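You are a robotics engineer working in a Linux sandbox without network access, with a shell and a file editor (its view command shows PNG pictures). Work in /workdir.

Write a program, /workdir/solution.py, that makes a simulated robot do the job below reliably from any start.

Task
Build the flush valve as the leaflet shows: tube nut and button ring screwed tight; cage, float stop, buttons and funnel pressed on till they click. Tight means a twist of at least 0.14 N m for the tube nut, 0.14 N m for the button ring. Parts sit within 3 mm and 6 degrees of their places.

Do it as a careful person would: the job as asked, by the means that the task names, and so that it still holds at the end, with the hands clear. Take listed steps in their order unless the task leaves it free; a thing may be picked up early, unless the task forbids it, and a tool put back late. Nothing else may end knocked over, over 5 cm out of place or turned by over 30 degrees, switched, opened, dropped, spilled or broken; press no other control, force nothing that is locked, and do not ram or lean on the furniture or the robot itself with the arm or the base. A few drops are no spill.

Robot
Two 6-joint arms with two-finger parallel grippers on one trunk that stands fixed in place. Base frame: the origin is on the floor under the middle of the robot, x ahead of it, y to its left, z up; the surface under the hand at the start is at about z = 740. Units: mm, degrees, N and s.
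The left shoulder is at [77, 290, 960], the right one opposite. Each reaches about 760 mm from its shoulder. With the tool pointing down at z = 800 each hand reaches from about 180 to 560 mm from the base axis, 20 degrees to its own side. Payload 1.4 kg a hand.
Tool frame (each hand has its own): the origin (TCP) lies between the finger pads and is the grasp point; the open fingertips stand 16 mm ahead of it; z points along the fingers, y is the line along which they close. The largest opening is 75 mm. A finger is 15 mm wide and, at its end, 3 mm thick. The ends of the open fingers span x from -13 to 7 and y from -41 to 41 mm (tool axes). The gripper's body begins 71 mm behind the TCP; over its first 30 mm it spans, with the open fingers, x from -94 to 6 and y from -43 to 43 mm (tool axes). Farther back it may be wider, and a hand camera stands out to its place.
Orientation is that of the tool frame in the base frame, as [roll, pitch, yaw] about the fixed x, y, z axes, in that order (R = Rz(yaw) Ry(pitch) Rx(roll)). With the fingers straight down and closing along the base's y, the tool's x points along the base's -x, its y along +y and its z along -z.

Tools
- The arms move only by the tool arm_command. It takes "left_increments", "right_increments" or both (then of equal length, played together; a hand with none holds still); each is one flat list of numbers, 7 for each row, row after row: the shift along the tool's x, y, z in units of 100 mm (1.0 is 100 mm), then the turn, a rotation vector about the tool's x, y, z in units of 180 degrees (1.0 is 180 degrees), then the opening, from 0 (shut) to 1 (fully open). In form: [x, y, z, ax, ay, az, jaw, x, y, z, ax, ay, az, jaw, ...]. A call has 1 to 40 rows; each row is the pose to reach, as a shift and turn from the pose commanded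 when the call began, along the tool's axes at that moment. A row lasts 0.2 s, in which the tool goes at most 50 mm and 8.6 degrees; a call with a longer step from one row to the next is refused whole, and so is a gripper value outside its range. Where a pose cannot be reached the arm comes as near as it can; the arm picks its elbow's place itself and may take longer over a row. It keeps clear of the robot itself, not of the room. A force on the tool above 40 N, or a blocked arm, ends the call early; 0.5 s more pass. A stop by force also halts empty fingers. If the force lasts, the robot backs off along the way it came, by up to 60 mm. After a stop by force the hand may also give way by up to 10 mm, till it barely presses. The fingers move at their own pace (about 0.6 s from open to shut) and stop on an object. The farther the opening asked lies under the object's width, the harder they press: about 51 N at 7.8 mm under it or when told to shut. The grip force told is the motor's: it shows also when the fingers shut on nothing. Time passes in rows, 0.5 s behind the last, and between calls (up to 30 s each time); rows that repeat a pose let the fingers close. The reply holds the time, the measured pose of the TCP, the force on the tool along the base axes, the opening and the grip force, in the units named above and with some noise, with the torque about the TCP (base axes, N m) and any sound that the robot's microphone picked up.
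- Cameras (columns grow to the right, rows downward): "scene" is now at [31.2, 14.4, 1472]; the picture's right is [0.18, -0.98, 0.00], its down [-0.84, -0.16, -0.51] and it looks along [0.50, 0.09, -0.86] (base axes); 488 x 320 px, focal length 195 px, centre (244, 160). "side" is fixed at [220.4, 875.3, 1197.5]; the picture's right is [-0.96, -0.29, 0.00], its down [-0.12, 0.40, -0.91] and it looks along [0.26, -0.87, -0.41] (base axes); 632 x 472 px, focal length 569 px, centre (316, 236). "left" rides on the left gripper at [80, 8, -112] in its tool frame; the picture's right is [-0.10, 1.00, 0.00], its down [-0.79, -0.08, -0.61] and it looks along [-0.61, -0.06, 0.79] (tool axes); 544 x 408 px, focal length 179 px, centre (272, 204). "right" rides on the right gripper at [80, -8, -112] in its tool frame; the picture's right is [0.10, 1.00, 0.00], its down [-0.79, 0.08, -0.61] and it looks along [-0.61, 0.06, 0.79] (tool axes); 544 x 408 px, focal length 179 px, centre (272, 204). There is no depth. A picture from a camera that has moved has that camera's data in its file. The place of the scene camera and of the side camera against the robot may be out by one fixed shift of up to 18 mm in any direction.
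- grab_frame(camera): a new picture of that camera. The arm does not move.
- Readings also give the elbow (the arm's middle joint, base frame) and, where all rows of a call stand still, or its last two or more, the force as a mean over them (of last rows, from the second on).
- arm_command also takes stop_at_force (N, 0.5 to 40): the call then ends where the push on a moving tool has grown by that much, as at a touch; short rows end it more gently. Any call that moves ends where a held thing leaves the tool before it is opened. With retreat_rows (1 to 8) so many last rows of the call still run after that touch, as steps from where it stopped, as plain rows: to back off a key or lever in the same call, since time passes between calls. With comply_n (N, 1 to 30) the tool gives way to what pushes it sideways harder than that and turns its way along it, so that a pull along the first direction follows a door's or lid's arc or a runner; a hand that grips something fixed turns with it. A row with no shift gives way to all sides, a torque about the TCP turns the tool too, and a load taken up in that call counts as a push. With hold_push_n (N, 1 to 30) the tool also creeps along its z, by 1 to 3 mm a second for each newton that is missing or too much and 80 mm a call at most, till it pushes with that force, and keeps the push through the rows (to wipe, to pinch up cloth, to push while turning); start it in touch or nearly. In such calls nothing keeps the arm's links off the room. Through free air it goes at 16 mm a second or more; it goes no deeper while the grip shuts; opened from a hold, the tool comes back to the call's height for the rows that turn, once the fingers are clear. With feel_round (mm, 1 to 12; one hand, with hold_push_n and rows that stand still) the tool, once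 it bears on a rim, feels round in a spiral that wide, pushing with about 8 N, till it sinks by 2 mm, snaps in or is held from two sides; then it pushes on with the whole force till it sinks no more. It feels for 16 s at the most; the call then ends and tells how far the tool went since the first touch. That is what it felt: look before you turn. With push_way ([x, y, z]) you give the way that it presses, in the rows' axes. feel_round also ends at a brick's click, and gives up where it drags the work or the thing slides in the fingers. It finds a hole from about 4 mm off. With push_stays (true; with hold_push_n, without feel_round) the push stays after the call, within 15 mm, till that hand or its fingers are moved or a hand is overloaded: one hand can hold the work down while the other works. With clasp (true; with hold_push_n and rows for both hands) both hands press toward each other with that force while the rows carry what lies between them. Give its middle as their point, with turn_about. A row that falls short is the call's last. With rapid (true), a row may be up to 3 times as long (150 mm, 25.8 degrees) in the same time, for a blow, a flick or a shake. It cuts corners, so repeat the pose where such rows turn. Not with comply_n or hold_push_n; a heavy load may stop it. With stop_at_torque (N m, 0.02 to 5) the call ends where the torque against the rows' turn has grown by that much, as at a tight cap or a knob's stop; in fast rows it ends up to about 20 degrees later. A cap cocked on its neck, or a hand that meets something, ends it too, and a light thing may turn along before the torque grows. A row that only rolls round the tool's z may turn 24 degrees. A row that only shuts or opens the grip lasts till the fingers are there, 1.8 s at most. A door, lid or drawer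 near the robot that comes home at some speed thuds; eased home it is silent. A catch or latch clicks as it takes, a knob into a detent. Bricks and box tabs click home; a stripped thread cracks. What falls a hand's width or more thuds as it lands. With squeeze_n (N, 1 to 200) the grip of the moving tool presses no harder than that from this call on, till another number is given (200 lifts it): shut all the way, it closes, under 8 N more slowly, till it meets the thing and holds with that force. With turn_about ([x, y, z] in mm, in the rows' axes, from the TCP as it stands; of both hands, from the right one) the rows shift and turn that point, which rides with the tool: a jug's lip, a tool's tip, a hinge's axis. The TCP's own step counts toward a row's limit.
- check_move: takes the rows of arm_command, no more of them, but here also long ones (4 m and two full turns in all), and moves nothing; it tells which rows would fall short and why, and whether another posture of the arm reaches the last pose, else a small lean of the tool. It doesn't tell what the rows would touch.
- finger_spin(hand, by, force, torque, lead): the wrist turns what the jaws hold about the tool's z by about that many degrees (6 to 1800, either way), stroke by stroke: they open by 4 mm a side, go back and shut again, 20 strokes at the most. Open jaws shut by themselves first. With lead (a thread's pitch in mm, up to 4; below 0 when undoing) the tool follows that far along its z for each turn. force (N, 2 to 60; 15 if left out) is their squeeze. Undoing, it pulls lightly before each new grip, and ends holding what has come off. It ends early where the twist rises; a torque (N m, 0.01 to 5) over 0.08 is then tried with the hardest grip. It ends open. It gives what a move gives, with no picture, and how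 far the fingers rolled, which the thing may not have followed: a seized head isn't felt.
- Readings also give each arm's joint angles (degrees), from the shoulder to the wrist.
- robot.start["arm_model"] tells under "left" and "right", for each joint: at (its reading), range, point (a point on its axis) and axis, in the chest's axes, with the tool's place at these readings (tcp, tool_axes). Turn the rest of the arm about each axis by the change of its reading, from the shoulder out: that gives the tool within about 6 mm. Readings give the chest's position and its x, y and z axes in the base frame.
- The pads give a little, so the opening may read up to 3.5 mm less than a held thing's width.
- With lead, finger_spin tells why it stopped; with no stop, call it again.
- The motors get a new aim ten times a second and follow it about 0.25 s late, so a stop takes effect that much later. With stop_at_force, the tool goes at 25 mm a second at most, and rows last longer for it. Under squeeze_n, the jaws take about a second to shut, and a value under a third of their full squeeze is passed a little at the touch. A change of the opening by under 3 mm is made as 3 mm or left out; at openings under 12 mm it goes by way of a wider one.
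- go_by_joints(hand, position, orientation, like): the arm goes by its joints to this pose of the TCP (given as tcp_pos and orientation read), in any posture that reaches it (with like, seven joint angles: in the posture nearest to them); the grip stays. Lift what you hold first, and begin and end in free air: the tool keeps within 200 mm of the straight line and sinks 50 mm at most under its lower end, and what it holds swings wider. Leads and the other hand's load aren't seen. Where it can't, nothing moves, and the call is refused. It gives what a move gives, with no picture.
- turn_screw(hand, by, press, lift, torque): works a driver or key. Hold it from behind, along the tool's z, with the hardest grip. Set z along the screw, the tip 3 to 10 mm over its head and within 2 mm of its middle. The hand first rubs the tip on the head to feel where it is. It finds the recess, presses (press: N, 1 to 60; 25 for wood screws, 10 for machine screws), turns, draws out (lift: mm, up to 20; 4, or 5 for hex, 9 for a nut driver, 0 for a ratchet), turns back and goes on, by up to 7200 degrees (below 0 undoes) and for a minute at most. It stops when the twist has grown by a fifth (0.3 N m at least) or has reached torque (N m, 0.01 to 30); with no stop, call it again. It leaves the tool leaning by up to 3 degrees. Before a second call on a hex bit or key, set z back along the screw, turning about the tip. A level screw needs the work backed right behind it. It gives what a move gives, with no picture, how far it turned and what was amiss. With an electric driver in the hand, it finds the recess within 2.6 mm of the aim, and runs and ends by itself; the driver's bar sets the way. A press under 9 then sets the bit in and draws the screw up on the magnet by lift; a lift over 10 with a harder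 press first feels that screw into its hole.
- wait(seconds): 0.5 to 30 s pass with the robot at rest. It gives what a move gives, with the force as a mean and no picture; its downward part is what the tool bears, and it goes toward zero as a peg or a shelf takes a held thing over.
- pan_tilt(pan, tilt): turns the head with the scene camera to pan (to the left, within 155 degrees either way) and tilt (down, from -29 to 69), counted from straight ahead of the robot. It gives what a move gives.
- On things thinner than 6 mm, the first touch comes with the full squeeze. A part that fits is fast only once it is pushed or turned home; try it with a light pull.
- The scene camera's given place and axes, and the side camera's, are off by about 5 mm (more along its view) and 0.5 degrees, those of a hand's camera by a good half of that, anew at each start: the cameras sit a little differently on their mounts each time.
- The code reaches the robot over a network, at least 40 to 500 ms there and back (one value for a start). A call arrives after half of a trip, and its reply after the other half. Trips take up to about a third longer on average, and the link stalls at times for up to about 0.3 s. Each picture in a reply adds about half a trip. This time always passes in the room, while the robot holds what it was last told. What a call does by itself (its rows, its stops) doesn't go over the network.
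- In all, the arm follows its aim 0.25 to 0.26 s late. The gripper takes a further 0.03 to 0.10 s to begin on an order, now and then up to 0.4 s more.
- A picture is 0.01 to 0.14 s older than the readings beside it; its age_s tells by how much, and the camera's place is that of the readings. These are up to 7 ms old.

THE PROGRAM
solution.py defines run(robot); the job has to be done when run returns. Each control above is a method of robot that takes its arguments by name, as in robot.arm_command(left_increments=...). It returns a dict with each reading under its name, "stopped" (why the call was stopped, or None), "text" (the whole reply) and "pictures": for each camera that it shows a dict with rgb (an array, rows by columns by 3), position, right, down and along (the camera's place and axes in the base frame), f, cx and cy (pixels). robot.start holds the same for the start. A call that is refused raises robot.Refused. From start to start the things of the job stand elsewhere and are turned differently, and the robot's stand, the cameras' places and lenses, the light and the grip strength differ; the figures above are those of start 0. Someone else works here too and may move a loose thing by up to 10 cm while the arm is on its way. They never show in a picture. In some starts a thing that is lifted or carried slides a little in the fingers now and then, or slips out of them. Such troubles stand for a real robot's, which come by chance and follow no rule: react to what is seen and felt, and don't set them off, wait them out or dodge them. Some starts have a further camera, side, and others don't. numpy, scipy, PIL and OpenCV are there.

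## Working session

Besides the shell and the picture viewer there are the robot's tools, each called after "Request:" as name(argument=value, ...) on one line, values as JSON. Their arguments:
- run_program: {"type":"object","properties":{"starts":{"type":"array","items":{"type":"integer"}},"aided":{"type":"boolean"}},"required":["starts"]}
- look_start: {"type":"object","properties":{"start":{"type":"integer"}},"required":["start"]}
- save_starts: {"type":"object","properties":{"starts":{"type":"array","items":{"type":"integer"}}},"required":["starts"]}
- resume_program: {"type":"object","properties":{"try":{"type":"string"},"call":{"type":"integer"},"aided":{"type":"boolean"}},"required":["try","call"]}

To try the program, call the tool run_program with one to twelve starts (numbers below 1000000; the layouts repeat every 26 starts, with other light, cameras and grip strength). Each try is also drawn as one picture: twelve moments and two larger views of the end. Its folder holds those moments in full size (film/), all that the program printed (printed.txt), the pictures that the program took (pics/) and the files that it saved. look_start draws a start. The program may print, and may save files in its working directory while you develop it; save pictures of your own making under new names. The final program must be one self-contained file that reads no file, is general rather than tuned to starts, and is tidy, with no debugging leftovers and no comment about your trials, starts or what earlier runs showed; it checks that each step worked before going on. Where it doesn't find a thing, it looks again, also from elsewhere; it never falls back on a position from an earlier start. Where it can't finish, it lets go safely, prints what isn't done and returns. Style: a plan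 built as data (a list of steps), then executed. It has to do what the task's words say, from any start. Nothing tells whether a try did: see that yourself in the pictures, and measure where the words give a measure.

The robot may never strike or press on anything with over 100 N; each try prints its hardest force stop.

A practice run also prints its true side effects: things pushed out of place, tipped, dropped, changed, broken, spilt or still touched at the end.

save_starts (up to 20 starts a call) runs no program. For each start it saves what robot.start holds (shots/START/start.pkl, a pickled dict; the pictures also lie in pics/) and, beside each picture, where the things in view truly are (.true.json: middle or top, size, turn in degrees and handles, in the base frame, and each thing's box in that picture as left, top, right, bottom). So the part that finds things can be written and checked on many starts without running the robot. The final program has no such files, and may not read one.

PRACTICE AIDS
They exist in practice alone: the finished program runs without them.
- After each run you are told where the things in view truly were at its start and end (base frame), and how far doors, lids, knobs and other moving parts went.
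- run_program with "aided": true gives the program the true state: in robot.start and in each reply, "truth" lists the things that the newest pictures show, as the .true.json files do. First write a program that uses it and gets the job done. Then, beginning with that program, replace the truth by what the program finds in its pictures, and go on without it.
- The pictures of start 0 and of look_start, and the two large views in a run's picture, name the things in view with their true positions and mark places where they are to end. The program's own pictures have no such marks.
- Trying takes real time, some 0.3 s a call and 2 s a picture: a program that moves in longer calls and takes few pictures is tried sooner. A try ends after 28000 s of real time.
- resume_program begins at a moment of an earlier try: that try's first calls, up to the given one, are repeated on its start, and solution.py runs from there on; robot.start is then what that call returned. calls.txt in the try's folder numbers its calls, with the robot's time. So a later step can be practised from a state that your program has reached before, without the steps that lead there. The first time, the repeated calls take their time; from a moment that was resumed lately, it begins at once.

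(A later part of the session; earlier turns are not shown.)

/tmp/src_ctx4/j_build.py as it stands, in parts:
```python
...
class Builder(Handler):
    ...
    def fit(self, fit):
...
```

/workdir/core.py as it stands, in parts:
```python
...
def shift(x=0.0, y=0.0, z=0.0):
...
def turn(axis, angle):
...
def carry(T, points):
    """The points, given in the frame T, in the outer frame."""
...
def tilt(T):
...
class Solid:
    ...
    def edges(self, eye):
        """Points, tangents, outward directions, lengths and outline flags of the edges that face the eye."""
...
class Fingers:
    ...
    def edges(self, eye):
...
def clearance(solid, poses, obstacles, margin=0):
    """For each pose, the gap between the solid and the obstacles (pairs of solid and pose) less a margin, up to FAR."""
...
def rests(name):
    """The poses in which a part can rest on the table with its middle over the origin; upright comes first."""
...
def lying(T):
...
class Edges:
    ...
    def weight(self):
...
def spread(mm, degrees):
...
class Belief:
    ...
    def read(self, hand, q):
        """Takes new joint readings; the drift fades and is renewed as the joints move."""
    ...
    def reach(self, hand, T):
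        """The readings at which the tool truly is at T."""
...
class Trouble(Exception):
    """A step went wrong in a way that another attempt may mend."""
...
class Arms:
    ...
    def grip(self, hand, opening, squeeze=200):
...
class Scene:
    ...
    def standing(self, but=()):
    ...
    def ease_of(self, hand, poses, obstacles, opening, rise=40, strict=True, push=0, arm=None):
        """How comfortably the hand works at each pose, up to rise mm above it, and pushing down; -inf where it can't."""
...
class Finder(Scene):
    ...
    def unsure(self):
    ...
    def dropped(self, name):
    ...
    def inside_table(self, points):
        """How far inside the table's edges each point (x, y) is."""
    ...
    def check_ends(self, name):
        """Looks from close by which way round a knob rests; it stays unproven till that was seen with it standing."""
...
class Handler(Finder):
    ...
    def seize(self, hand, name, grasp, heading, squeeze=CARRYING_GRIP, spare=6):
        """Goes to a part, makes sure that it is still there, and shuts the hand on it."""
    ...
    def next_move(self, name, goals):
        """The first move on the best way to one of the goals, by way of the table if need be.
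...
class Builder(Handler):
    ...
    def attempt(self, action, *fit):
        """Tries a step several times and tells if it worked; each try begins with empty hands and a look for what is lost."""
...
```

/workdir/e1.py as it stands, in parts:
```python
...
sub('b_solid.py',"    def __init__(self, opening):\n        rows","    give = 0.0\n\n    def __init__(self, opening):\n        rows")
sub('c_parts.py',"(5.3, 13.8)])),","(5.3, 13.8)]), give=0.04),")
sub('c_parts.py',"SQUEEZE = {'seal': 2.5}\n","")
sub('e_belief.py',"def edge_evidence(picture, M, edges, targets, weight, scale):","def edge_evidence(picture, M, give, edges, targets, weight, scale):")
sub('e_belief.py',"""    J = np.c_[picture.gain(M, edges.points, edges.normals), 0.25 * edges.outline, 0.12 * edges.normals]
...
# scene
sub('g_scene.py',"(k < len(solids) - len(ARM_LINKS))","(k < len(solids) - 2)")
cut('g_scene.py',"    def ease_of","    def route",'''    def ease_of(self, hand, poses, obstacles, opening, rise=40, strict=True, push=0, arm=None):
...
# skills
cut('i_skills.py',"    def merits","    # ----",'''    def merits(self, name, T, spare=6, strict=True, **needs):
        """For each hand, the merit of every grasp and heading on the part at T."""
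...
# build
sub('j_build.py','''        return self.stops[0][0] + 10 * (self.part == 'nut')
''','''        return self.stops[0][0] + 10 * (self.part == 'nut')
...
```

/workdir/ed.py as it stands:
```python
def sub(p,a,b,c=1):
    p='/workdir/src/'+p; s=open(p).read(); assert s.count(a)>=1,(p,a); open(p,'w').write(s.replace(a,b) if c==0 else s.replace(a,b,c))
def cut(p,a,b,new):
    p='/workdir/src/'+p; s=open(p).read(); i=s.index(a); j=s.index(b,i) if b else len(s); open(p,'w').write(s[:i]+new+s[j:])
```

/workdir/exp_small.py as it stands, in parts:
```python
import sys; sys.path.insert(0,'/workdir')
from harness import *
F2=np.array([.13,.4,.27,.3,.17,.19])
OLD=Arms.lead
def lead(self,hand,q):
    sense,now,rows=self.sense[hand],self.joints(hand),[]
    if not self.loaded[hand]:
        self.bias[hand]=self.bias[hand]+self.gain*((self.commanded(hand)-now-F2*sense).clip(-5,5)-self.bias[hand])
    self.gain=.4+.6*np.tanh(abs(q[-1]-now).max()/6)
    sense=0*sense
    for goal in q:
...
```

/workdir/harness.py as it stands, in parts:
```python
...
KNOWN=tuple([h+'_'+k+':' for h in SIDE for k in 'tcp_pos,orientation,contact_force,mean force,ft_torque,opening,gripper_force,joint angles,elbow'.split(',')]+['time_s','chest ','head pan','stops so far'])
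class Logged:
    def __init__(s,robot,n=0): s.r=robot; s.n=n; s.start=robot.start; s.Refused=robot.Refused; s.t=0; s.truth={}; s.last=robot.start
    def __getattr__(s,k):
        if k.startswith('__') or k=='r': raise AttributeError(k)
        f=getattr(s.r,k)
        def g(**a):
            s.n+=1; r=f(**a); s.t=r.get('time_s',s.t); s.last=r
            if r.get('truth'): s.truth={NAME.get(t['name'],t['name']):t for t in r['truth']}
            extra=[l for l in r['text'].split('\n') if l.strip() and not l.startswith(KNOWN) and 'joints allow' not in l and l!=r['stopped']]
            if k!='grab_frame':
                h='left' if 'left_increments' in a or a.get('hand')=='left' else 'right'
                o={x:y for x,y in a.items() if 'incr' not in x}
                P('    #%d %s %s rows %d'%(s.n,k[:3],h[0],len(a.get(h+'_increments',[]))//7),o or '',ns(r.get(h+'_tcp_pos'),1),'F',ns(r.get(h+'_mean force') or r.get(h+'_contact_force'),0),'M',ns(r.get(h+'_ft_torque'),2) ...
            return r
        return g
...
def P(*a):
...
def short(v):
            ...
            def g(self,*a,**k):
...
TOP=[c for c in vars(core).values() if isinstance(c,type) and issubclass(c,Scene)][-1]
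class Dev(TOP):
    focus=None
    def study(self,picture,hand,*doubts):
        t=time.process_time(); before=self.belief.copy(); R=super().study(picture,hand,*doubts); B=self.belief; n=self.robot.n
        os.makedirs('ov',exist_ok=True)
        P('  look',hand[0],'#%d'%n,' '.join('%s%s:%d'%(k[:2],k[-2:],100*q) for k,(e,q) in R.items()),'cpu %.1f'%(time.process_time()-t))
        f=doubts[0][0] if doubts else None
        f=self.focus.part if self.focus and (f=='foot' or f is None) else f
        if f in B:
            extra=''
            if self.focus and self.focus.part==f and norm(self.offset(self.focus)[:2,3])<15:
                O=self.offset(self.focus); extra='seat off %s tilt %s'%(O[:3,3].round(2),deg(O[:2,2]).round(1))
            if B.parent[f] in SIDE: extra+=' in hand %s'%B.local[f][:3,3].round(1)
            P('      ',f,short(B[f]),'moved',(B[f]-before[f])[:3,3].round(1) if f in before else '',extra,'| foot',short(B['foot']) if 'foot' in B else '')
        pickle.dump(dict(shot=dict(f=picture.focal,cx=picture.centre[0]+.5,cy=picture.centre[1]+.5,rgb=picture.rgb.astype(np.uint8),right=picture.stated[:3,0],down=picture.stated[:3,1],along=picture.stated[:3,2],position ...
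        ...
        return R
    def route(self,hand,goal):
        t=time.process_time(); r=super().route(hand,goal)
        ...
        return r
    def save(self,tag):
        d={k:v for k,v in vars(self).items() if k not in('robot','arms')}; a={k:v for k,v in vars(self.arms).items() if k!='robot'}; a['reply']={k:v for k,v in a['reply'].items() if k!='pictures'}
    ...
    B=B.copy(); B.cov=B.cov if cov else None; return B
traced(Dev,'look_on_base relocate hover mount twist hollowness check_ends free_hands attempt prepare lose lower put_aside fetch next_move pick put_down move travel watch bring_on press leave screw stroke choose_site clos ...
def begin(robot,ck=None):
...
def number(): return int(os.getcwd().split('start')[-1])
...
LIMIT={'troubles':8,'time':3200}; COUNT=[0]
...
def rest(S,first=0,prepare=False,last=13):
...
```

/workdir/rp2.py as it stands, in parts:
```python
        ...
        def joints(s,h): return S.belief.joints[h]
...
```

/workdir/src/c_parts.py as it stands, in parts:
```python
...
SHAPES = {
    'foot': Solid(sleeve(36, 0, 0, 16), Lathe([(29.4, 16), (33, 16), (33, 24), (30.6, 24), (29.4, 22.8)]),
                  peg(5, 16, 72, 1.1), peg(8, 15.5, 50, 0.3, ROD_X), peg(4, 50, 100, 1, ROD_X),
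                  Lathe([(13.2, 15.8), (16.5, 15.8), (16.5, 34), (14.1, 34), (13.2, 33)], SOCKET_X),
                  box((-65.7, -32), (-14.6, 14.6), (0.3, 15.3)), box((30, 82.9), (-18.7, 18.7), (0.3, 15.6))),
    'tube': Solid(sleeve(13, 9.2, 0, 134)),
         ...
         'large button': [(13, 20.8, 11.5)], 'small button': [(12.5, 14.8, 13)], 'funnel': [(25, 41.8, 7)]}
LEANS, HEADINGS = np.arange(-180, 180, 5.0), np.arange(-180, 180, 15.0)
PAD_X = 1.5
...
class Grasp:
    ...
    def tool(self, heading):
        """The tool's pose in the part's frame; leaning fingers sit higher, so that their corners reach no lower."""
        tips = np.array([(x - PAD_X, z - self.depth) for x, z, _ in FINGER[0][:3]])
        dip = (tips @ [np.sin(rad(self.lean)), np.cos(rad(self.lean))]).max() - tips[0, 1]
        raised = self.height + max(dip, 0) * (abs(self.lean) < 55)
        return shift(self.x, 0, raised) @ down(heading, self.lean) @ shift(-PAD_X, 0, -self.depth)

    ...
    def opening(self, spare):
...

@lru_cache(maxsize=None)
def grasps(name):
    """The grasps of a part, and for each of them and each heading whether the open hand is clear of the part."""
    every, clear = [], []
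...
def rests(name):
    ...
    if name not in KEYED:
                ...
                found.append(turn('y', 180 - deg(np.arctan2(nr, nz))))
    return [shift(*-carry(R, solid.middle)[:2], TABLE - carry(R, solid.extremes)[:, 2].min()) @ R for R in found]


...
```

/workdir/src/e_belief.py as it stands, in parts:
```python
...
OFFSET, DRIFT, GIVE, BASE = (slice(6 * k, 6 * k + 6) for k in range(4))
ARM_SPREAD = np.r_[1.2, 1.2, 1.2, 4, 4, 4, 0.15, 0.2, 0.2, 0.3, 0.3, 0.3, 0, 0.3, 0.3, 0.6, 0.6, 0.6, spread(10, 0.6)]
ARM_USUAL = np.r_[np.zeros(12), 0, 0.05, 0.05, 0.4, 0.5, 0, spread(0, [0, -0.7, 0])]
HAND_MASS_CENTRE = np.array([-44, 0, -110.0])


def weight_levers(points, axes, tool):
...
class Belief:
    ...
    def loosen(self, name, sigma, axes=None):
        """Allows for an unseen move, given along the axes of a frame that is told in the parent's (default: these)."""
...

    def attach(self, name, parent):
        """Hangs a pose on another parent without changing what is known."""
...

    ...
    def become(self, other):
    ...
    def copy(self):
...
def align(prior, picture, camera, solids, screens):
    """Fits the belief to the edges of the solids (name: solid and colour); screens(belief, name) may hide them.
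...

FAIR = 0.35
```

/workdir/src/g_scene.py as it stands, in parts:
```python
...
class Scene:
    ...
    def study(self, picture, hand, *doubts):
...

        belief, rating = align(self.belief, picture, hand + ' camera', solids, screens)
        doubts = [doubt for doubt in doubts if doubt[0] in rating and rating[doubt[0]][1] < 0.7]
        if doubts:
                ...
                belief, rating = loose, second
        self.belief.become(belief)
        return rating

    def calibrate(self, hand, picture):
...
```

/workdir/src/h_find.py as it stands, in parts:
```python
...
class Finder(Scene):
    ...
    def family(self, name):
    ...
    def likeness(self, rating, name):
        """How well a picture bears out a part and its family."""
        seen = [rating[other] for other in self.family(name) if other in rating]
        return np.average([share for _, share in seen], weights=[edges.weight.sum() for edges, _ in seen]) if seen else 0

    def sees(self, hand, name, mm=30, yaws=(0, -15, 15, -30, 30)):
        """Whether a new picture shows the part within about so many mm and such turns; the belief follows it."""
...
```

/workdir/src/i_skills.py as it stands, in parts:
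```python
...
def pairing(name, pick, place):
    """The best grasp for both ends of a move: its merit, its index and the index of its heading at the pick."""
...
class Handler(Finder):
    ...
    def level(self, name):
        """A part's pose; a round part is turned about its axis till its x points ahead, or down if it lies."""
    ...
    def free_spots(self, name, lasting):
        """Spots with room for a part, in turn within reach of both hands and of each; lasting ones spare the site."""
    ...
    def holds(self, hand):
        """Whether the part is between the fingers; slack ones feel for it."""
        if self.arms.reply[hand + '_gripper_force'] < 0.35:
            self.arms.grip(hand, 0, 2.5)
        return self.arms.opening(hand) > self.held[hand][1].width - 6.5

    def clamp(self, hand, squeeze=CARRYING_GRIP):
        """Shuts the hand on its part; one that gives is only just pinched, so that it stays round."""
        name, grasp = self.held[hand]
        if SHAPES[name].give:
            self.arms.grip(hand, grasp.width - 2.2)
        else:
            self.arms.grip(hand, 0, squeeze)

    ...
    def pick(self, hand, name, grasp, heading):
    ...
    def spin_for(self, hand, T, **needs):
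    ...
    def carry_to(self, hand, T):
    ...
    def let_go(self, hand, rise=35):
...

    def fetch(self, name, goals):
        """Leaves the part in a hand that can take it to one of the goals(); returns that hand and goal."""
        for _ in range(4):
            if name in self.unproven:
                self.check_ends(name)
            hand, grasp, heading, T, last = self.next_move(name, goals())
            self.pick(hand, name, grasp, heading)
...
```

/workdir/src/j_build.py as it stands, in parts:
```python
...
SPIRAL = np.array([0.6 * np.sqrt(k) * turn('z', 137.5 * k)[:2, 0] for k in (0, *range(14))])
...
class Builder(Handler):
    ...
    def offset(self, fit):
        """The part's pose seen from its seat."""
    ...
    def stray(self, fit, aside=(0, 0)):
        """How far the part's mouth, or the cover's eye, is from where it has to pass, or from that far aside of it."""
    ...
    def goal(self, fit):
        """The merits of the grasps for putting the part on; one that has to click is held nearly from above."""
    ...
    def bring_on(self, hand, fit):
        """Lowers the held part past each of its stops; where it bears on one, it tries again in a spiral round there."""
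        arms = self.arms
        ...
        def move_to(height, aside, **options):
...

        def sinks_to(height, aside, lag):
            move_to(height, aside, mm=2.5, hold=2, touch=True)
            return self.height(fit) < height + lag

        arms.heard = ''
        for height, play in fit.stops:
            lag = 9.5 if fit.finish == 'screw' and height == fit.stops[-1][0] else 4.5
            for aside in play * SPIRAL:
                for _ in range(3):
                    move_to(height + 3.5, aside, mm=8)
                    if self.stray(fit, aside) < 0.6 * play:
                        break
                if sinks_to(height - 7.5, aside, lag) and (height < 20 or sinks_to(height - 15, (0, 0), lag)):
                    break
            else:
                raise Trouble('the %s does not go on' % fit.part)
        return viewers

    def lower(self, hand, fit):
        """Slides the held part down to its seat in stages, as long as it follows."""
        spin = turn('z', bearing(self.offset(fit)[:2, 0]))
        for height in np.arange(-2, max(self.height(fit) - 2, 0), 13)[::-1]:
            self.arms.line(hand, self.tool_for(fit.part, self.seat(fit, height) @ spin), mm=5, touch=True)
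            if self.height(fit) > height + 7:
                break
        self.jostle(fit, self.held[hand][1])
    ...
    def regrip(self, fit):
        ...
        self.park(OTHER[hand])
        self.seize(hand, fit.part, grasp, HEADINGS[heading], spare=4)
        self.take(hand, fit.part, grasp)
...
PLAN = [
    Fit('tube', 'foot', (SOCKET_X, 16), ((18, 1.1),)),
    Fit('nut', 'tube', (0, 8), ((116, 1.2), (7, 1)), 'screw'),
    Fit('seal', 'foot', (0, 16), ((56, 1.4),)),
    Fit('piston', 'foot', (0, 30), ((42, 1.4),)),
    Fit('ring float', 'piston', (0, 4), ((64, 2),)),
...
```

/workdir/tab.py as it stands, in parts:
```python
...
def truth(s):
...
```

```bash
cd /workdir && python3 - <<'EOF'
from ed import *
sub('e_belief.py','''    def attach(self, name, parent):''','''    def unsettle(self, hand):
        """Allows for an arm's being further off than usual, as when a joint has fallen through its play."""
        rows = np.arange(len(self.cov))[self.slot[hand]][DRIFT]
        self.cov[rows, rows] += (4 * ARM_SPREAD[DRIFT]) ** 2

    def attach(self, name, parent):''')
sub('e_belief.py','''FAIR = 0.35''','''def mean_share(ratings):
    """How well a picture bears out several solids together."""
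    return np.average([share for _, share in ratings], weights=[edges.weight.sum() for edges, _ in ratings]) if ratings else 0''')
sub('e_belief.py','''HAND_MASS_CENTRE = np.array([-44, 0, -110.0])
''','''HAND_MASS_CENTRE = np.array([-44, 0, -110.0])
FAIR = 0.35       # the share of its edges that a picture must bear out for a solid to count as seen
''')
cut('g_scene.py',"        belief, rating = align(self.belief, picture, hand + ' camera', solids, screens)\n        doubts","        self.belief.become(belief)\n        return rating\n",'''        prior = self.belief
        belief, rating = align(prior, picture, hand + ' camera', solids, screens)
        if len(rating) > 1 and mean_share(rating.values()) < 0.55:
            loose = prior.copy()
            loose.unsettle(hand)
            other_belief, second = align(loose, picture, hand + ' camera', solids, screens)
            if mean_share(second.values()) > max(mean_share(rating.values()) + 0.12, 0.55):
                prior, belief, rating = loose, other_belief, second
        doubts = [doubt for doubt in doubts if doubt[0] in rating and rating[doubt[0]][1] < 0.7]
        if doubts:
            loose = prior.copy()
            for doubt in doubts:
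                loose.loosen(*doubt)
            loose, second = align(loose, picture, hand + ' camera', solids, screens)
            if any(second[name][1] > max(rating[name][1] + 0.12, FAIR) for name, *_ in doubts if name in second):
                belief, rating = loose, second
''')
cut('h_find.py',"        seen = [rating[other] for other in self.family(name)","    def sees(","""        return mean_share([rating[other] for other in self.family(name) if other in rating])

""")
sub('i_skills.py',"grasp.width - 2.2","grasp.width - 2.8")
cut('j_build.py',"        def sinks_to(height, aside, lag):","    def lower(",'''        def sinks_to(height, aside, lag):
            move_to(height, aside, mm=2.5, hold=2, touch=True)
            return self.height(fit) < height + lag

        arms.heard = ''
        for height, play in fit.stops:
            lag, drift = 9.5 if fit.finish == 'screw' and height == fit.stops[-1][0] else 4.5, np.zeros(2)
            for aside in play * SPIRAL:
                for _ in range(3):
                    move_to(height + 3.5, aside - drift, mm=8)
                    if self.stray(fit, aside - drift) < 0.6 * play:
                        break
                if sinks_to(height - 7.5, aside - drift, lag):
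                    if height < 20 or sinks_to(height - 15, (0, 0), lag):
                        break
                    continue
                miss = self.offset(fit)[:2, 3]
                drift = (drift + 0.6 * (miss - aside)).clip(-2, 2)
                if fit.finish == 'click' and norm(miss) < play and sinks_to(height - 12, -miss, lag + 4.5):
                    break
            else:
                raise Trouble('the %s does not go on' % fit.part)
        return viewers

''')
sub('j_build.py','''"""Lowers the held part past each of its stops; where it bears on one, it tries again in a spiral round there."""''','''"""Lowers the held part past each of its stops.

        Where it bears on one, it tries again in a spiral round there, allowing for how the hand drifts as it sinks;
        a part that is going to be pressed anyway is first nudged towards the middle.
        """''')
EOF
python3 -c "import dv"; cat tfake.py; sed -n 14,60p fake.py; grep -A8 "> press" runs/029_start58/log.txt | grep -B1 -A5 "squeeze_n.* 30\.[0-9] *$" | cut -c1-140
```

```text
import sys,os
os.makedirs('/tmp/fk/x_start'+sys.argv[1],exist_ok=True); os.chdir('/tmp/fk/x_start'+sys.argv[1]); sys.path.insert(0,'/workdir')
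from harness import *
from fake import Fake
import harness,exp_all as solution
st=int(sys.argv[1])
class F(Fake):
    def pan_tilt(s,**k): return s.r
    def wait(s,**k): return s.r
    def grab_frame(s,camera):
        if camera=='scene':
            if not glob.glob('/workdir/runs/00[89]_start%d/shots.pkl'%st): return {**s.r,'pictures':s.start['pictures']}
            return {**s.r,'pictures':{'scene':[x for x in pickle.load(open(glob.glob('/workdir/runs/00[89]_start%d/shots.pkl'%st)[0],'rb')) if x['cam']=='scene'][0]}}
        return super().grab_frame(camera)
    def arm_command(s,**k):
        r=super().arm_command(**k)
        for h in SIDE:
            if h+'_increments' in k and r[h+'_opening']<.1: r[h+'_opening']=W[0]
        return r
W=[0]
old=Dev.close_on
def co(self,hand,name,grasp,*a): W[0]=grasp.width-1; return old(self,hand,name,grasp,*a)
Dev.close_on=co
def study(self,*a): return {n:(None,.9) for n in self.parts()}
Dev.study=study
Dev.sees=lambda *a: True
Dev.press=lambda s,h,f: s.fast.add(f.part)
Dev.look=lambda *a: {}
def scr(self,fit): P("STROKE",*[short(v) if k<2 else (v[0],v[-1]) for k,v in enumerate(self.stroke(fit))]); self.belief.local[fit.part][2,3]=fit.seat[1]; self.fast.add(fit.part)
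if len(sys.argv)<3: Dev.screw=scr
solution.N=13; solution.run(F(st))
                s.R[h]=links(h,s.q[h])[-1]
                s.T[h]=s.T[h]@Ts[-1]; s.t+=.2*len(R)+.6
                s.r={**s.r,h+'_tcp_pos':list(s.R[h][:3,3]),h+'_orientation':list(Rotation.from_matrix(s.R[h][:3,:3]).as_euler('xyz',degrees=True)),h+'_opening':R[-1,6]*75,h+'_gripper_force':9*(R[-1,6]<.01 or abs(R[-1,6]*75-16.8)<.05),'stopped':None,'time_s':s.t}
        return s.r
    def grab_frame(s,camera):
        p=dict(s.start['pictures'][camera]); p['rgb']=p['rgb']*0+128
        C=s.R[camera]@inv(readpose(s.start,camera))@Picture(p).stated; p.update(position=C[:3,3],right=C[:3,0],down=C[:3,1],along=C[:3,2]); return {**s.r,'pictures':{camera:p}}
1135.5 > press left float stop
1138.9     #750 arm l rows 1 {'squeeze_n': 200} 331.9 -35.1 857.5 F -1 1 -0 M -0.03 -0.01 0.02 jaw 14.8 30.8  
1140.5     #751 arm l rows 4  331.1 -35.0 855.2 F 0 -1 9 M 0.06 0.00 0.00 jaw 14.8 30.3  
1142.3     #752 arm l rows 4  330.7 -35.2 853.0 F 2 -3 17 M 0.02 -0.04 0.02 jaw 14.8 30.5  heard: snap
1144.2     #753 arm l rows 5  331.3 -36.0 855.4 F 0 0 2 M -0.03 0.02 -0.05 jaw 14.8 30.4  
1144.2 > leave left float stop (right)
1145.6     #754 arm l rows 3  331.9 -35.8 855.7 F -1 1 -0 M -0.05 -0.03 0.00 jaw 14.8 30.0  
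--
1709.6 > press right small button
1713.3     #1105 arm r rows 1 {'squeeze_n': 200} 336.3 37.4 895.2 F -0 -0 1 M 0.07 0.09 0.04 jaw 13.7 30.1  
1715.1     #1106 arm r rows 4  336.4 35.9 888.6 F -1 -1 9 M 0.10 0.06 -0.01 jaw 13.7 30.7  
1716.7     #1107 arm r rows 4  336.4 35.7 886.2 F 2 0 17 M 0.17 0.10 0.04 jaw 14.0 30.1  heard: snap
1718.5     #1108 arm r rows 5  336.3 37.7 890.5 F -2 -1 -1 M 0.08 -0.07 0.03 jaw 14.0 30.4  
1718.5 > leave right small button (left)
1719.9     #1109 arm r rows 3  336.3 37.9 890.5 F 3 1 0 M 0.02 -0.01 0.03 jaw 14.0 30.4  
```

```bash
cd /workdir && sed -i 's/16\.8/16.2/' fake.py && python3 - <<'EOF'
from ed import *
sub('j_build.py',"self.seize(hand, fit.part, grasp, HEADINGS[heading], spare=4)","self.seize(hand, fit.part, grasp, HEADINGS[heading], HARDEST_GRIP, spare=4)")
EOF
python3 -c "import dv"; cat > t41.py <<'EOF'
"""which rest poses after a drop can the planner solve?"""
import sys,os
os.makedirs('/tmp/t41',exist_ok=True); os.chdir('/tmp/t41'); sys.path.insert(0,'/workdir')
from harness import *
run=sys.argv[1]; only=sys.argv[2:]
class R: start={}; Refused=KeyError
for i,fit in enumerate(PLAN):
    name=fit.part
    if only and name.replace(' ','_') not in only: continue
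    S=begin(R,'/workdir/runs/%s/ck_%s.pkl'%(run,(PLAN[i-1].part if i else 'foot').replace(' ','_'))); B=S.belief; S.whim=0
    for h in SIDE: B.joints[h]=B.reach(h,PARK[h])
    rng=np.random.default_rng(i); poses=list(rests(name))
    if name in KNOBS: poses+=[shift(z=TABLE+2*SHAPES[name].middle[2])@turn('x',180)]
    out=[]
    for Rr in poses:
        if not(name in KNOBS) and name in REVERSIBLE and tilt(Rr)>170: continue
        res=[]
        for k in range(2 if lying(Rr) else 1):
            while 1:
                p=B['foot'][:2,3]+rng.uniform(70,170)*turn('z',rng.uniform(0,360))[:2,0]; T=shift(*p)@turn('z',rng.uniform(0,360))@Rr
                if S.inside_table(p)>30 and clearance(SHAPES[name],T[None],S.standing([name]))[0]>8: break
            B.put(name,None,T,spread(1,1)); chain=''
            for _ in range(5):
                try: h,g,hd,T2,last=S.next_move(name,[(None,S.goal(fit))])
                except Trouble:
                    if S.whim<1: S.whim=1.; chain+='~'; continue
                    chain+='FAIL'; break
                chain+='%s%d'%(h[0],g.lean)+('' if last else '>%d '%tilt(T2))
                if last: break
                B.put(name,None,T2,spread(1,1)); S.whim=0
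            res.append(chain); S.whim=0
        out.append('[%d: %s]'%(tilt(Rr),' | '.join(res)))
    print('%-12s'%name,*out,flush=True)
EOF
(timeout 560 python3 t41.py 029_start54 > /tmp/a.txt 2>&1 & timeout 560 python3 t41.py 029_start55 > /tmp/b.txt 2>&1; wait); cat /tmp/a.txt /tmp/b.txt
```

```text
tube         [0: r0] [90: r75 | r-50]
nut          [0: r-30] [90: r-90>90 r-40 | r-45] [180: ~FAIL]
seal         [0: r-15] [180: ~FAIL] [145: ~FAIL | ~FAIL]
piston       [0: r10] [180: ~FAIL] [99: r100>99 l-50>0 r0 | r-50>0 r0]
ring float   [0: r10] [90: r-105>90 r-35>0 r10 | r90>90 l-35>0 r10]
cage         [0: r5] [90: r-45>0 r5 | l75>0 r5] [180: l135>90 r-45>0 r5]
side float   [0: r0] [90: r80>90 l-45 | r85>90 l-45]
float stop   [0: r5] [90: r-95>90 l-40 | l-40] [180: ~FAIL] [180: ~FAIL]
cover        [0: r0]
button ring  [0: r0] [90: r85 | r85]
small button [0: l10] [90: r-105>90 l-40 | r-100>90 l-40] [180: ~FAIL] [180: ~FAIL]
large button [0: l-5] [180: ~FAIL] [90: l-90>90 l-40 | r90>90 l-40] [180: ~FAIL]
funnel       [0: r5] [180: ~FAIL] [80: r-75>80 r-25 | l-100>80 r-25]
tube         [0: l0] [90: l-55 | l75]
nut          [0: l-30] [90: l100>90 l-35 | l-90>90 l-35] [180: ~FAIL]
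seal         [0: l-15] [180: ~FAIL] [145: ~FAIL | ~FAIL]
piston       [0: l0] [180: ~FAIL] [99: l-50 | l75]
ring float   [0: l10] [90: l110>90 r65 | r65]
cage         [0: l10] [90: l95>90 r-45>0 l0 | r-50>0 l0] [180: r-120>90 l-45>0 l0]
side float   [0: l0] [90: l85>90 r-45 | l85>90 r-45]
float stop   [0: l0] [90: l-40 | l95>90 r-40] [180: ~FAIL] [180: ~FAIL]
cover        [0: l10]
button ring  [0: l5] [90: r55 | l85]
small button [0: l-5] [90: l-90>90 l-40 | r-90>90 l-40] [180: ~FAIL] [180: ~FAIL]
large button [0: l-20] [180: ~FAIL] [90: l-95>90 l-40 | l70>90 l-40] [180: ~FAIL]
funnel       [0: l5] [180: ~FAIL] [80: l-75>80 l-25 | l95>80 l-25]
```

```bash
cd /workdir && python3 - <<'EOF'
from ed import *
sub('c_parts.py',"LEANS, HEADINGS =","""UPSIDE_DOWN_GRIPS = {'nut': (5.5, 41.8, 9), 'seal': (1.9, 47.8, 9), 'piston': (2, 44, 7), 'float stop': (7, 15.8, 10),
                     'large button': (7, 20.8, 10), 'small button': (7, 14.8, 10), 'funnel': (7, 32.8, 9)}
LEANS, HEADINGS =""")
cut('c_parts.py',"        dip = (tips @","        return shift(self.x",'''        upward = (abs(self.lean) < 55) - 1.0 * (abs(self.lean) > 125)
        dip = (upward * tips @ [np.sin(rad(self.lean)), np.cos(rad(self.lean))]).max() - tips[0, 1]
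        raised = self.height + upward * max(dip, 0)
''')
sub('c_parts.py','''@lru_cache(maxsize=None)
def rests(name):
    """The poses in which a part can rest on the table with its middle over the origin; upright comes first."""''','''def on_table(solid, R):
    """The pose in which a solid, turned so, touches the table with its middle over the origin."""
    return shift(*-carry(R, solid.middle)[:2], TABLE - carry(R, solid.extremes)[:, 2].min()) @ R


@lru_cache(maxsize=None)
def rests(name):
    """The poses in which a part can rest on the table; upright comes first."""''')
sub('c_parts.py',"    return [shift(*-carry(R, solid.middle)[:2], TABLE - carry(R, solid.extremes)[:, 2].min()) @ R for R in found]","    return [on_table(solid, R) for R in found]")
sub('i_skills.py','''        if self.arms.reply[hand + '_gripper_force'] < 0.35:
            self.arms.grip(hand, 0, 2.5)
        return self.arms.opening(hand) > self.held[hand][1].width - 6.5
''','''        name, grasp = self.held[hand]
        if self.arms.reply[hand + '_gripper_force'] < 0.35:
            self.arms.grip(hand, 0, 2.5)
        return self.arms.opening(hand) > grasp.width * (0.75 if SHAPES[name].give else 1) - 6.5
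''')
sub('i_skills.py',"        if SHAPES[name].give:\n            self.arms.grip(hand, grasp.width","        if SHAPES[name].give and grasp.mounts:\n            self.arms.grip(hand, grasp.width")
sub('i_skills.py','''    def fetch(self, name, goals):''','''    def tumble(self, name):
        """Turns a part that is upside down on its side, or the flat seal a bit further, and lets it fall from just over the table."""
        every = [Grasp(lean, *UPSIDE_DOWN_GRIPS[name], False) for lean in LEANS if abs(lean) > 100]
        tools, obstacles = np.array([g.tool(HEADINGS) for g in every]), self.standing([name])
        turned = next((R for R in rests(name) if 60 < tilt(R) < 120), on_table(SHAPES[name], turn('y', 60)))

        def rate(hand, T):
            return self.ease_of(hand, T @ tools, obstacles, every[0].opening(6), strict=False)

        start = {hand: rate(hand, self.level(name)) for hand in SIDE}
        for rise, spots in ((rise, self.free_spots(name, False)[:3]) for rise in (4, 12, 24, 40)):
            poses = [shift(*spot, rise) @ turn('z', yaw) @ turned for spot in spots for yaw in range(0, 360, 45)]
            merit, k, heading, hand, T = max(((*pairing(name, start[hand], rate(hand, T)), hand, T) for hand in SIDE
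                                              for T in poses), key=lambda option: option[0])
            if merit > -12 - rise / 2:
                break
        if not np.isfinite(merit):
            raise Trouble('the %s cannot be turned over' % name)
        self.pick(hand, name, every[k], HEADINGS[heading])
        self.carry_to(hand, T @ self.spin_for(hand, T))
        self.dropped(name)
        self.let_go(hand)
        self.search(name)

    def fetch(self, name, goals):''')
sub('i_skills.py','''        for _ in range(4):
            if name in self.unproven:
                self.check_ends(name)
''','''        for _ in range(5):
            if name in self.unproven:
                self.check_ends(name)
            if name in UPSIDE_DOWN_GRIPS and tilt(self.belief[name]) > 120:
                self.tumble(name)
                continue
''')
s=open('harness.py').read()
s=s.replace("            s.n+=1; r=f(**a);","""            hit=False
            if k=='arm_command' and INJECT.get('hand') and len(a.get(INJECT['hand']+'_increments',[]))>=7*INJECT['rows']:
                key=INJECT.pop('hand')+'_increments'; R=np.reshape(a[key],(-1,7)); R=R[:max(3,int(round(INJECT['at']*len(R))))]; R[-2:,6]=min(1,(INJECT['width']+14)/75); a[key]=R.ravel().tolist(); hit=True
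            s.n+=1; r=f(**a)
            if hit: r=dict(r); r['stopped']='INJECTED: the held thing left the tool'
            pass;""")
s=s.replace("class Logged:","INJECT={}; VICTIMS=set()\nclass Logged:")
s=s.replace("    def save(self,tag):","""    def carry_to(self,hand,T):
        name,g=self.held[hand]
        if name in VICTIMS:
            VICTIMS.discard(name); INJECT.update(hand=hand,rows=6,at=RNG.uniform(.15,.95),width=g.width); builtins.print('%.0f drop'%self.robot.t,name,'%.2f'%INJECT['at'])
        super().carry_to(hand,T); INJECT.pop('hand',None)
    def search(self,*a):
        u=self.unsure(); super().search(*a)
        for n in u:
            t=self.robot.truth.get(n)
            P('FOUND',n,short(self.belief[n]) if n in self.belief else None,'trust %.1f'%self.trust[n],'TRUE',t and (t['centre'],t.get('tilt')))
    def save(self,tag):""")
s=s.replace("class Dev(TOP):","RNG=np.random.default_rng(abs(hash(os.getcwd()))%999)\nclass Dev(TOP):").replace("look_on_base relocate","tumble look_on_base relocate")
open('harness.py','w').write(s)
open('exp_drop.py','w').write('''import sys; sys.path.insert(0,'/workdir')
from harness import *
import harness
def run(robot):
    S=begin(robot); LIMIT.update(troubles=24,time=4200); n=number()
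    VICTIMS.update(name for k,name in enumerate(SHAPES) if (k+n)%2==0)
    try:
        if S.attempt(S.survey): S.save('survey'); rest(S,0,True)
    except Exception: S.save('fail'); P(traceback.format_exc()); print(traceback.format_exc()[-200:])
''')
s=open('t41.py').read()
s=s.replace("                try: h,g,hd","""                if name in UPSIDE_DOWN_GRIPS and tilt(B[name])>120:
                    rec=[]; S.pick=lambda h,n,g,hd:rec.extend([h,g]); S.spin_for=lambda h,T:np.eye(4); S.carry_to=lambda h,T:rec.append(T); S.dropped=S.let_go=S.search=lambda *a:0
                    try: S.tumble(name)
                    except Trouble: chain+='NOTUMBLE'; break
                    chain+='T%s%d@%.0f '%(rec[0][0],rec[1].lean,carry(rec[2],SHAPES[name].extremes)[:,2].min()-740); break
                try: h,g,hd""").replace("        res=[]\n","        if tilt(Rr)<120: continue\n        res=[]\n").replace("2 if lying(Rr) else 1","3")
open('t42.py','w').write(s)
EOF
python3 -c "import dv"; (timeout 560 python3 t42.py 029_start54 > /tmp/a.txt 2>&1 & timeout 560 python3 t42.py 029_start55 > /tmp/b.txt 2>&1; wait); cat /tmp/a.txt /tmp/b.txt | grep "\[\|Error"
```

```text
nut          [180: Tr-130@4  | Tr-130@4  | Tr-130@4 ]
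seal         [180: NOTUMBLE | NOTUMBLE | NOTUMBLE] [145: Tr115@4  | Tr-105@12  | Tl115@4 ]
piston       [180: Tr140@4  | Tl140@4  | Tr-130@4 ]
cage         [180: r135>90 l-45>0 r10 | l135>90 r-45>0 r5 | l135>90 r-45>0 r5]
float stop   [180: Tr145@12  | Tl145@12  | Tl145@12 ] [180: Tl145@12  | Tr145@12  | Tl145@12 ]
small button [180: Tl145@12  | Tr145@12  | Tr145@12 ] [180: Tr145@12  | Tl145@12  | Tr145@12 ]
large button [180: Tr145@12  | Tl-130@12  | Tl-130@12 ] [180: Tr-130@12  | Tl-130@12  | Tl-130@12 ]
funnel       [180: Tr-125@12  | Tr-125@12  | Tr-125@12 ]
nut          [180: Tl-130@4  | Tl150@12  | Tl-130@4 ]
seal         [180: NOTUMBLE | NOTUMBLE | NOTUMBLE] [145: Tl-105@12  | Tl120@12  | Tr-105@12 ]
piston       [180: Tl140@4  | Tl140@4  | Tl140@4 ]
cage         [180: r-120>90 l-45>0 l0 | r-120>90 l-45>0 l0 | r-120>90 l-45>0 l0]
float stop   [180: Tl145@12  | Tl145@12  | Tl145@12 ] [180: Tl145@12  | Tl145@12  | Tl145@12 ]
small button [180: Tl145@12  | Tl145@12  | Tr145@12 ] [180: Tr145@12  | Tl145@12  | Tl145@12 ]
large button [180: Tl150@24  | Tl-130@12  | Tr-130@12 ] [180: Tl-130@12  | Tl-130@12  | Tr-130@12 ]
funnel       [180: Tr-125@12  | Tl-125@12  | Tr-125@12 ]
```

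```bash
cd /workdir && wc -l src/*.py && ls && cat t42.py
```

```text
   161 src/a_geo.py
   256 src/b_solid.py
   118 src/c_parts.py
   189 src/d_picture.py
   259 src/e_belief.py
   159 src/f_arms.py
   275 src/g_scene.py
   385 src/h_find.py
   290 src/i_skills.py
   409 src/j_build.py
  2501 total
__pycache__
build.py
core.py
dv.py
e1.py
ed.py
exp_all.py
exp_drop.py
exp_full.py
exp_probe.py
exp_screw.py
exp_seal.py
exp_small.py
exp_survey.py
fake.py
fit.pkl
fit.py
fit2.py
fk.sh
harness.py
kin_test.py
lg.sh
lg2.sh
log.txt
mont.py
ov.py
pics
probe.pkl
rp.py
rp2.py
runs
shots
solution.py
src
src_bak8
src_bak9
start0
t1.py
t10.py
t11.py
t12.py
t13.py
t14.py
t15.py
t16.py
t17.py
t18.py
t19.py
t2.py
t20.py
t21.py
t22.py
t23.py
t24.py
t25.py
t26.py
t27.py
t28.py
t29.py
t3.py
t30.py
t31.py
t32.py
t33.py
t34.py
t35.py
t36.py
t37.py
t38.py
t39.py
t4.py
t40.py
t41.py
t42.py
t5.py
t6.py
t7.py
t8.py
t9.py
tab.py
tfake.py
tr.py
v
v1.py
v2.py
xerr.py
xerr2.py
xfing.py
xfit.py
xlib.py
xmod.py
xvis.py
"""which rest poses after a drop can the planner solve?"""
import sys,os
os.makedirs('/tmp/t41',exist_ok=True); os.chdir('/tmp/t41'); sys.path.insert(0,'/workdir')
from harness import *
run=sys.argv[1]; only=sys.argv[2:]
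class R: start={}; Refused=KeyError
for i,fit in enumerate(PLAN):
    name=fit.part
    if only and name.replace(' ','_') not in only: continue
    S=begin(R,'/workdir/runs/%s/ck_%s.pkl'%(run,(PLAN[i-1].part if i else 'foot').replace(' ','_'))); B=S.belief; S.whim=0
    for h in SIDE: B.joints[h]=B.reach(h,PARK[h])
    rng=np.random.default_rng(i); poses=list(rests(name))
    if name in KNOBS: poses+=[shift(z=TABLE+2*SHAPES[name].middle[2])@turn('x',180)]
    out=[]
    for Rr in poses:
        if not(name in KNOBS) and name in REVERSIBLE and tilt(Rr)>170: continue
        if tilt(Rr)<120: continue
        res=[]
        for k in range(3):
            while 1:
                p=B['foot'][:2,3]+rng.uniform(70,170)*turn('z',rng.uniform(0,360))[:2,0]; T=shift(*p)@turn('z',rng.uniform(0,360))@Rr
                if S.inside_table(p)>30 and clearance(SHAPES[name],T[None],S.standing([name]))[0]>8: break
            B.put(name,None,T,spread(1,1)); chain=''
            for _ in range(5):
                if name in UPSIDE_DOWN_GRIPS and tilt(B[name])>120:
                    rec=[]; S.pick=lambda h,n,g,hd:rec.extend([h,g]); S.spin_for=lambda h,T:np.eye(4); S.carry_to=lambda h,T:rec.append(T); S.dropped=S.let_go=S.search=lambda *a:0
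                    try: S.tumble(name)
                    except Trouble: chain+='NOTUMBLE'; break
                    chain+='T%s%d@%.0f '%(rec[0][0],rec[1].lean,carry(rec[2],SHAPES[name].extremes)[:,2].min()-740); break
                try: h,g,hd,T2,last=S.next_move(name,[(None,S.goal(fit))])
                except Trouble:
                    if S.whim<1: S.whim=1.; chain+='~'; continue
                    chain+='FAIL'; break
                chain+='%s%d'%(h[0],g.lean)+('' if last else '>%d '%tilt(T2))
                if last: break
                B.put(name,None,T2,spread(1,1)); S.whim=0
            res.append(chain); S.whim=0
        out.append('[%d: %s]'%(tilt(Rr),' | '.join(res)))
    print('%-12s'%name,*out,flush=True)
```

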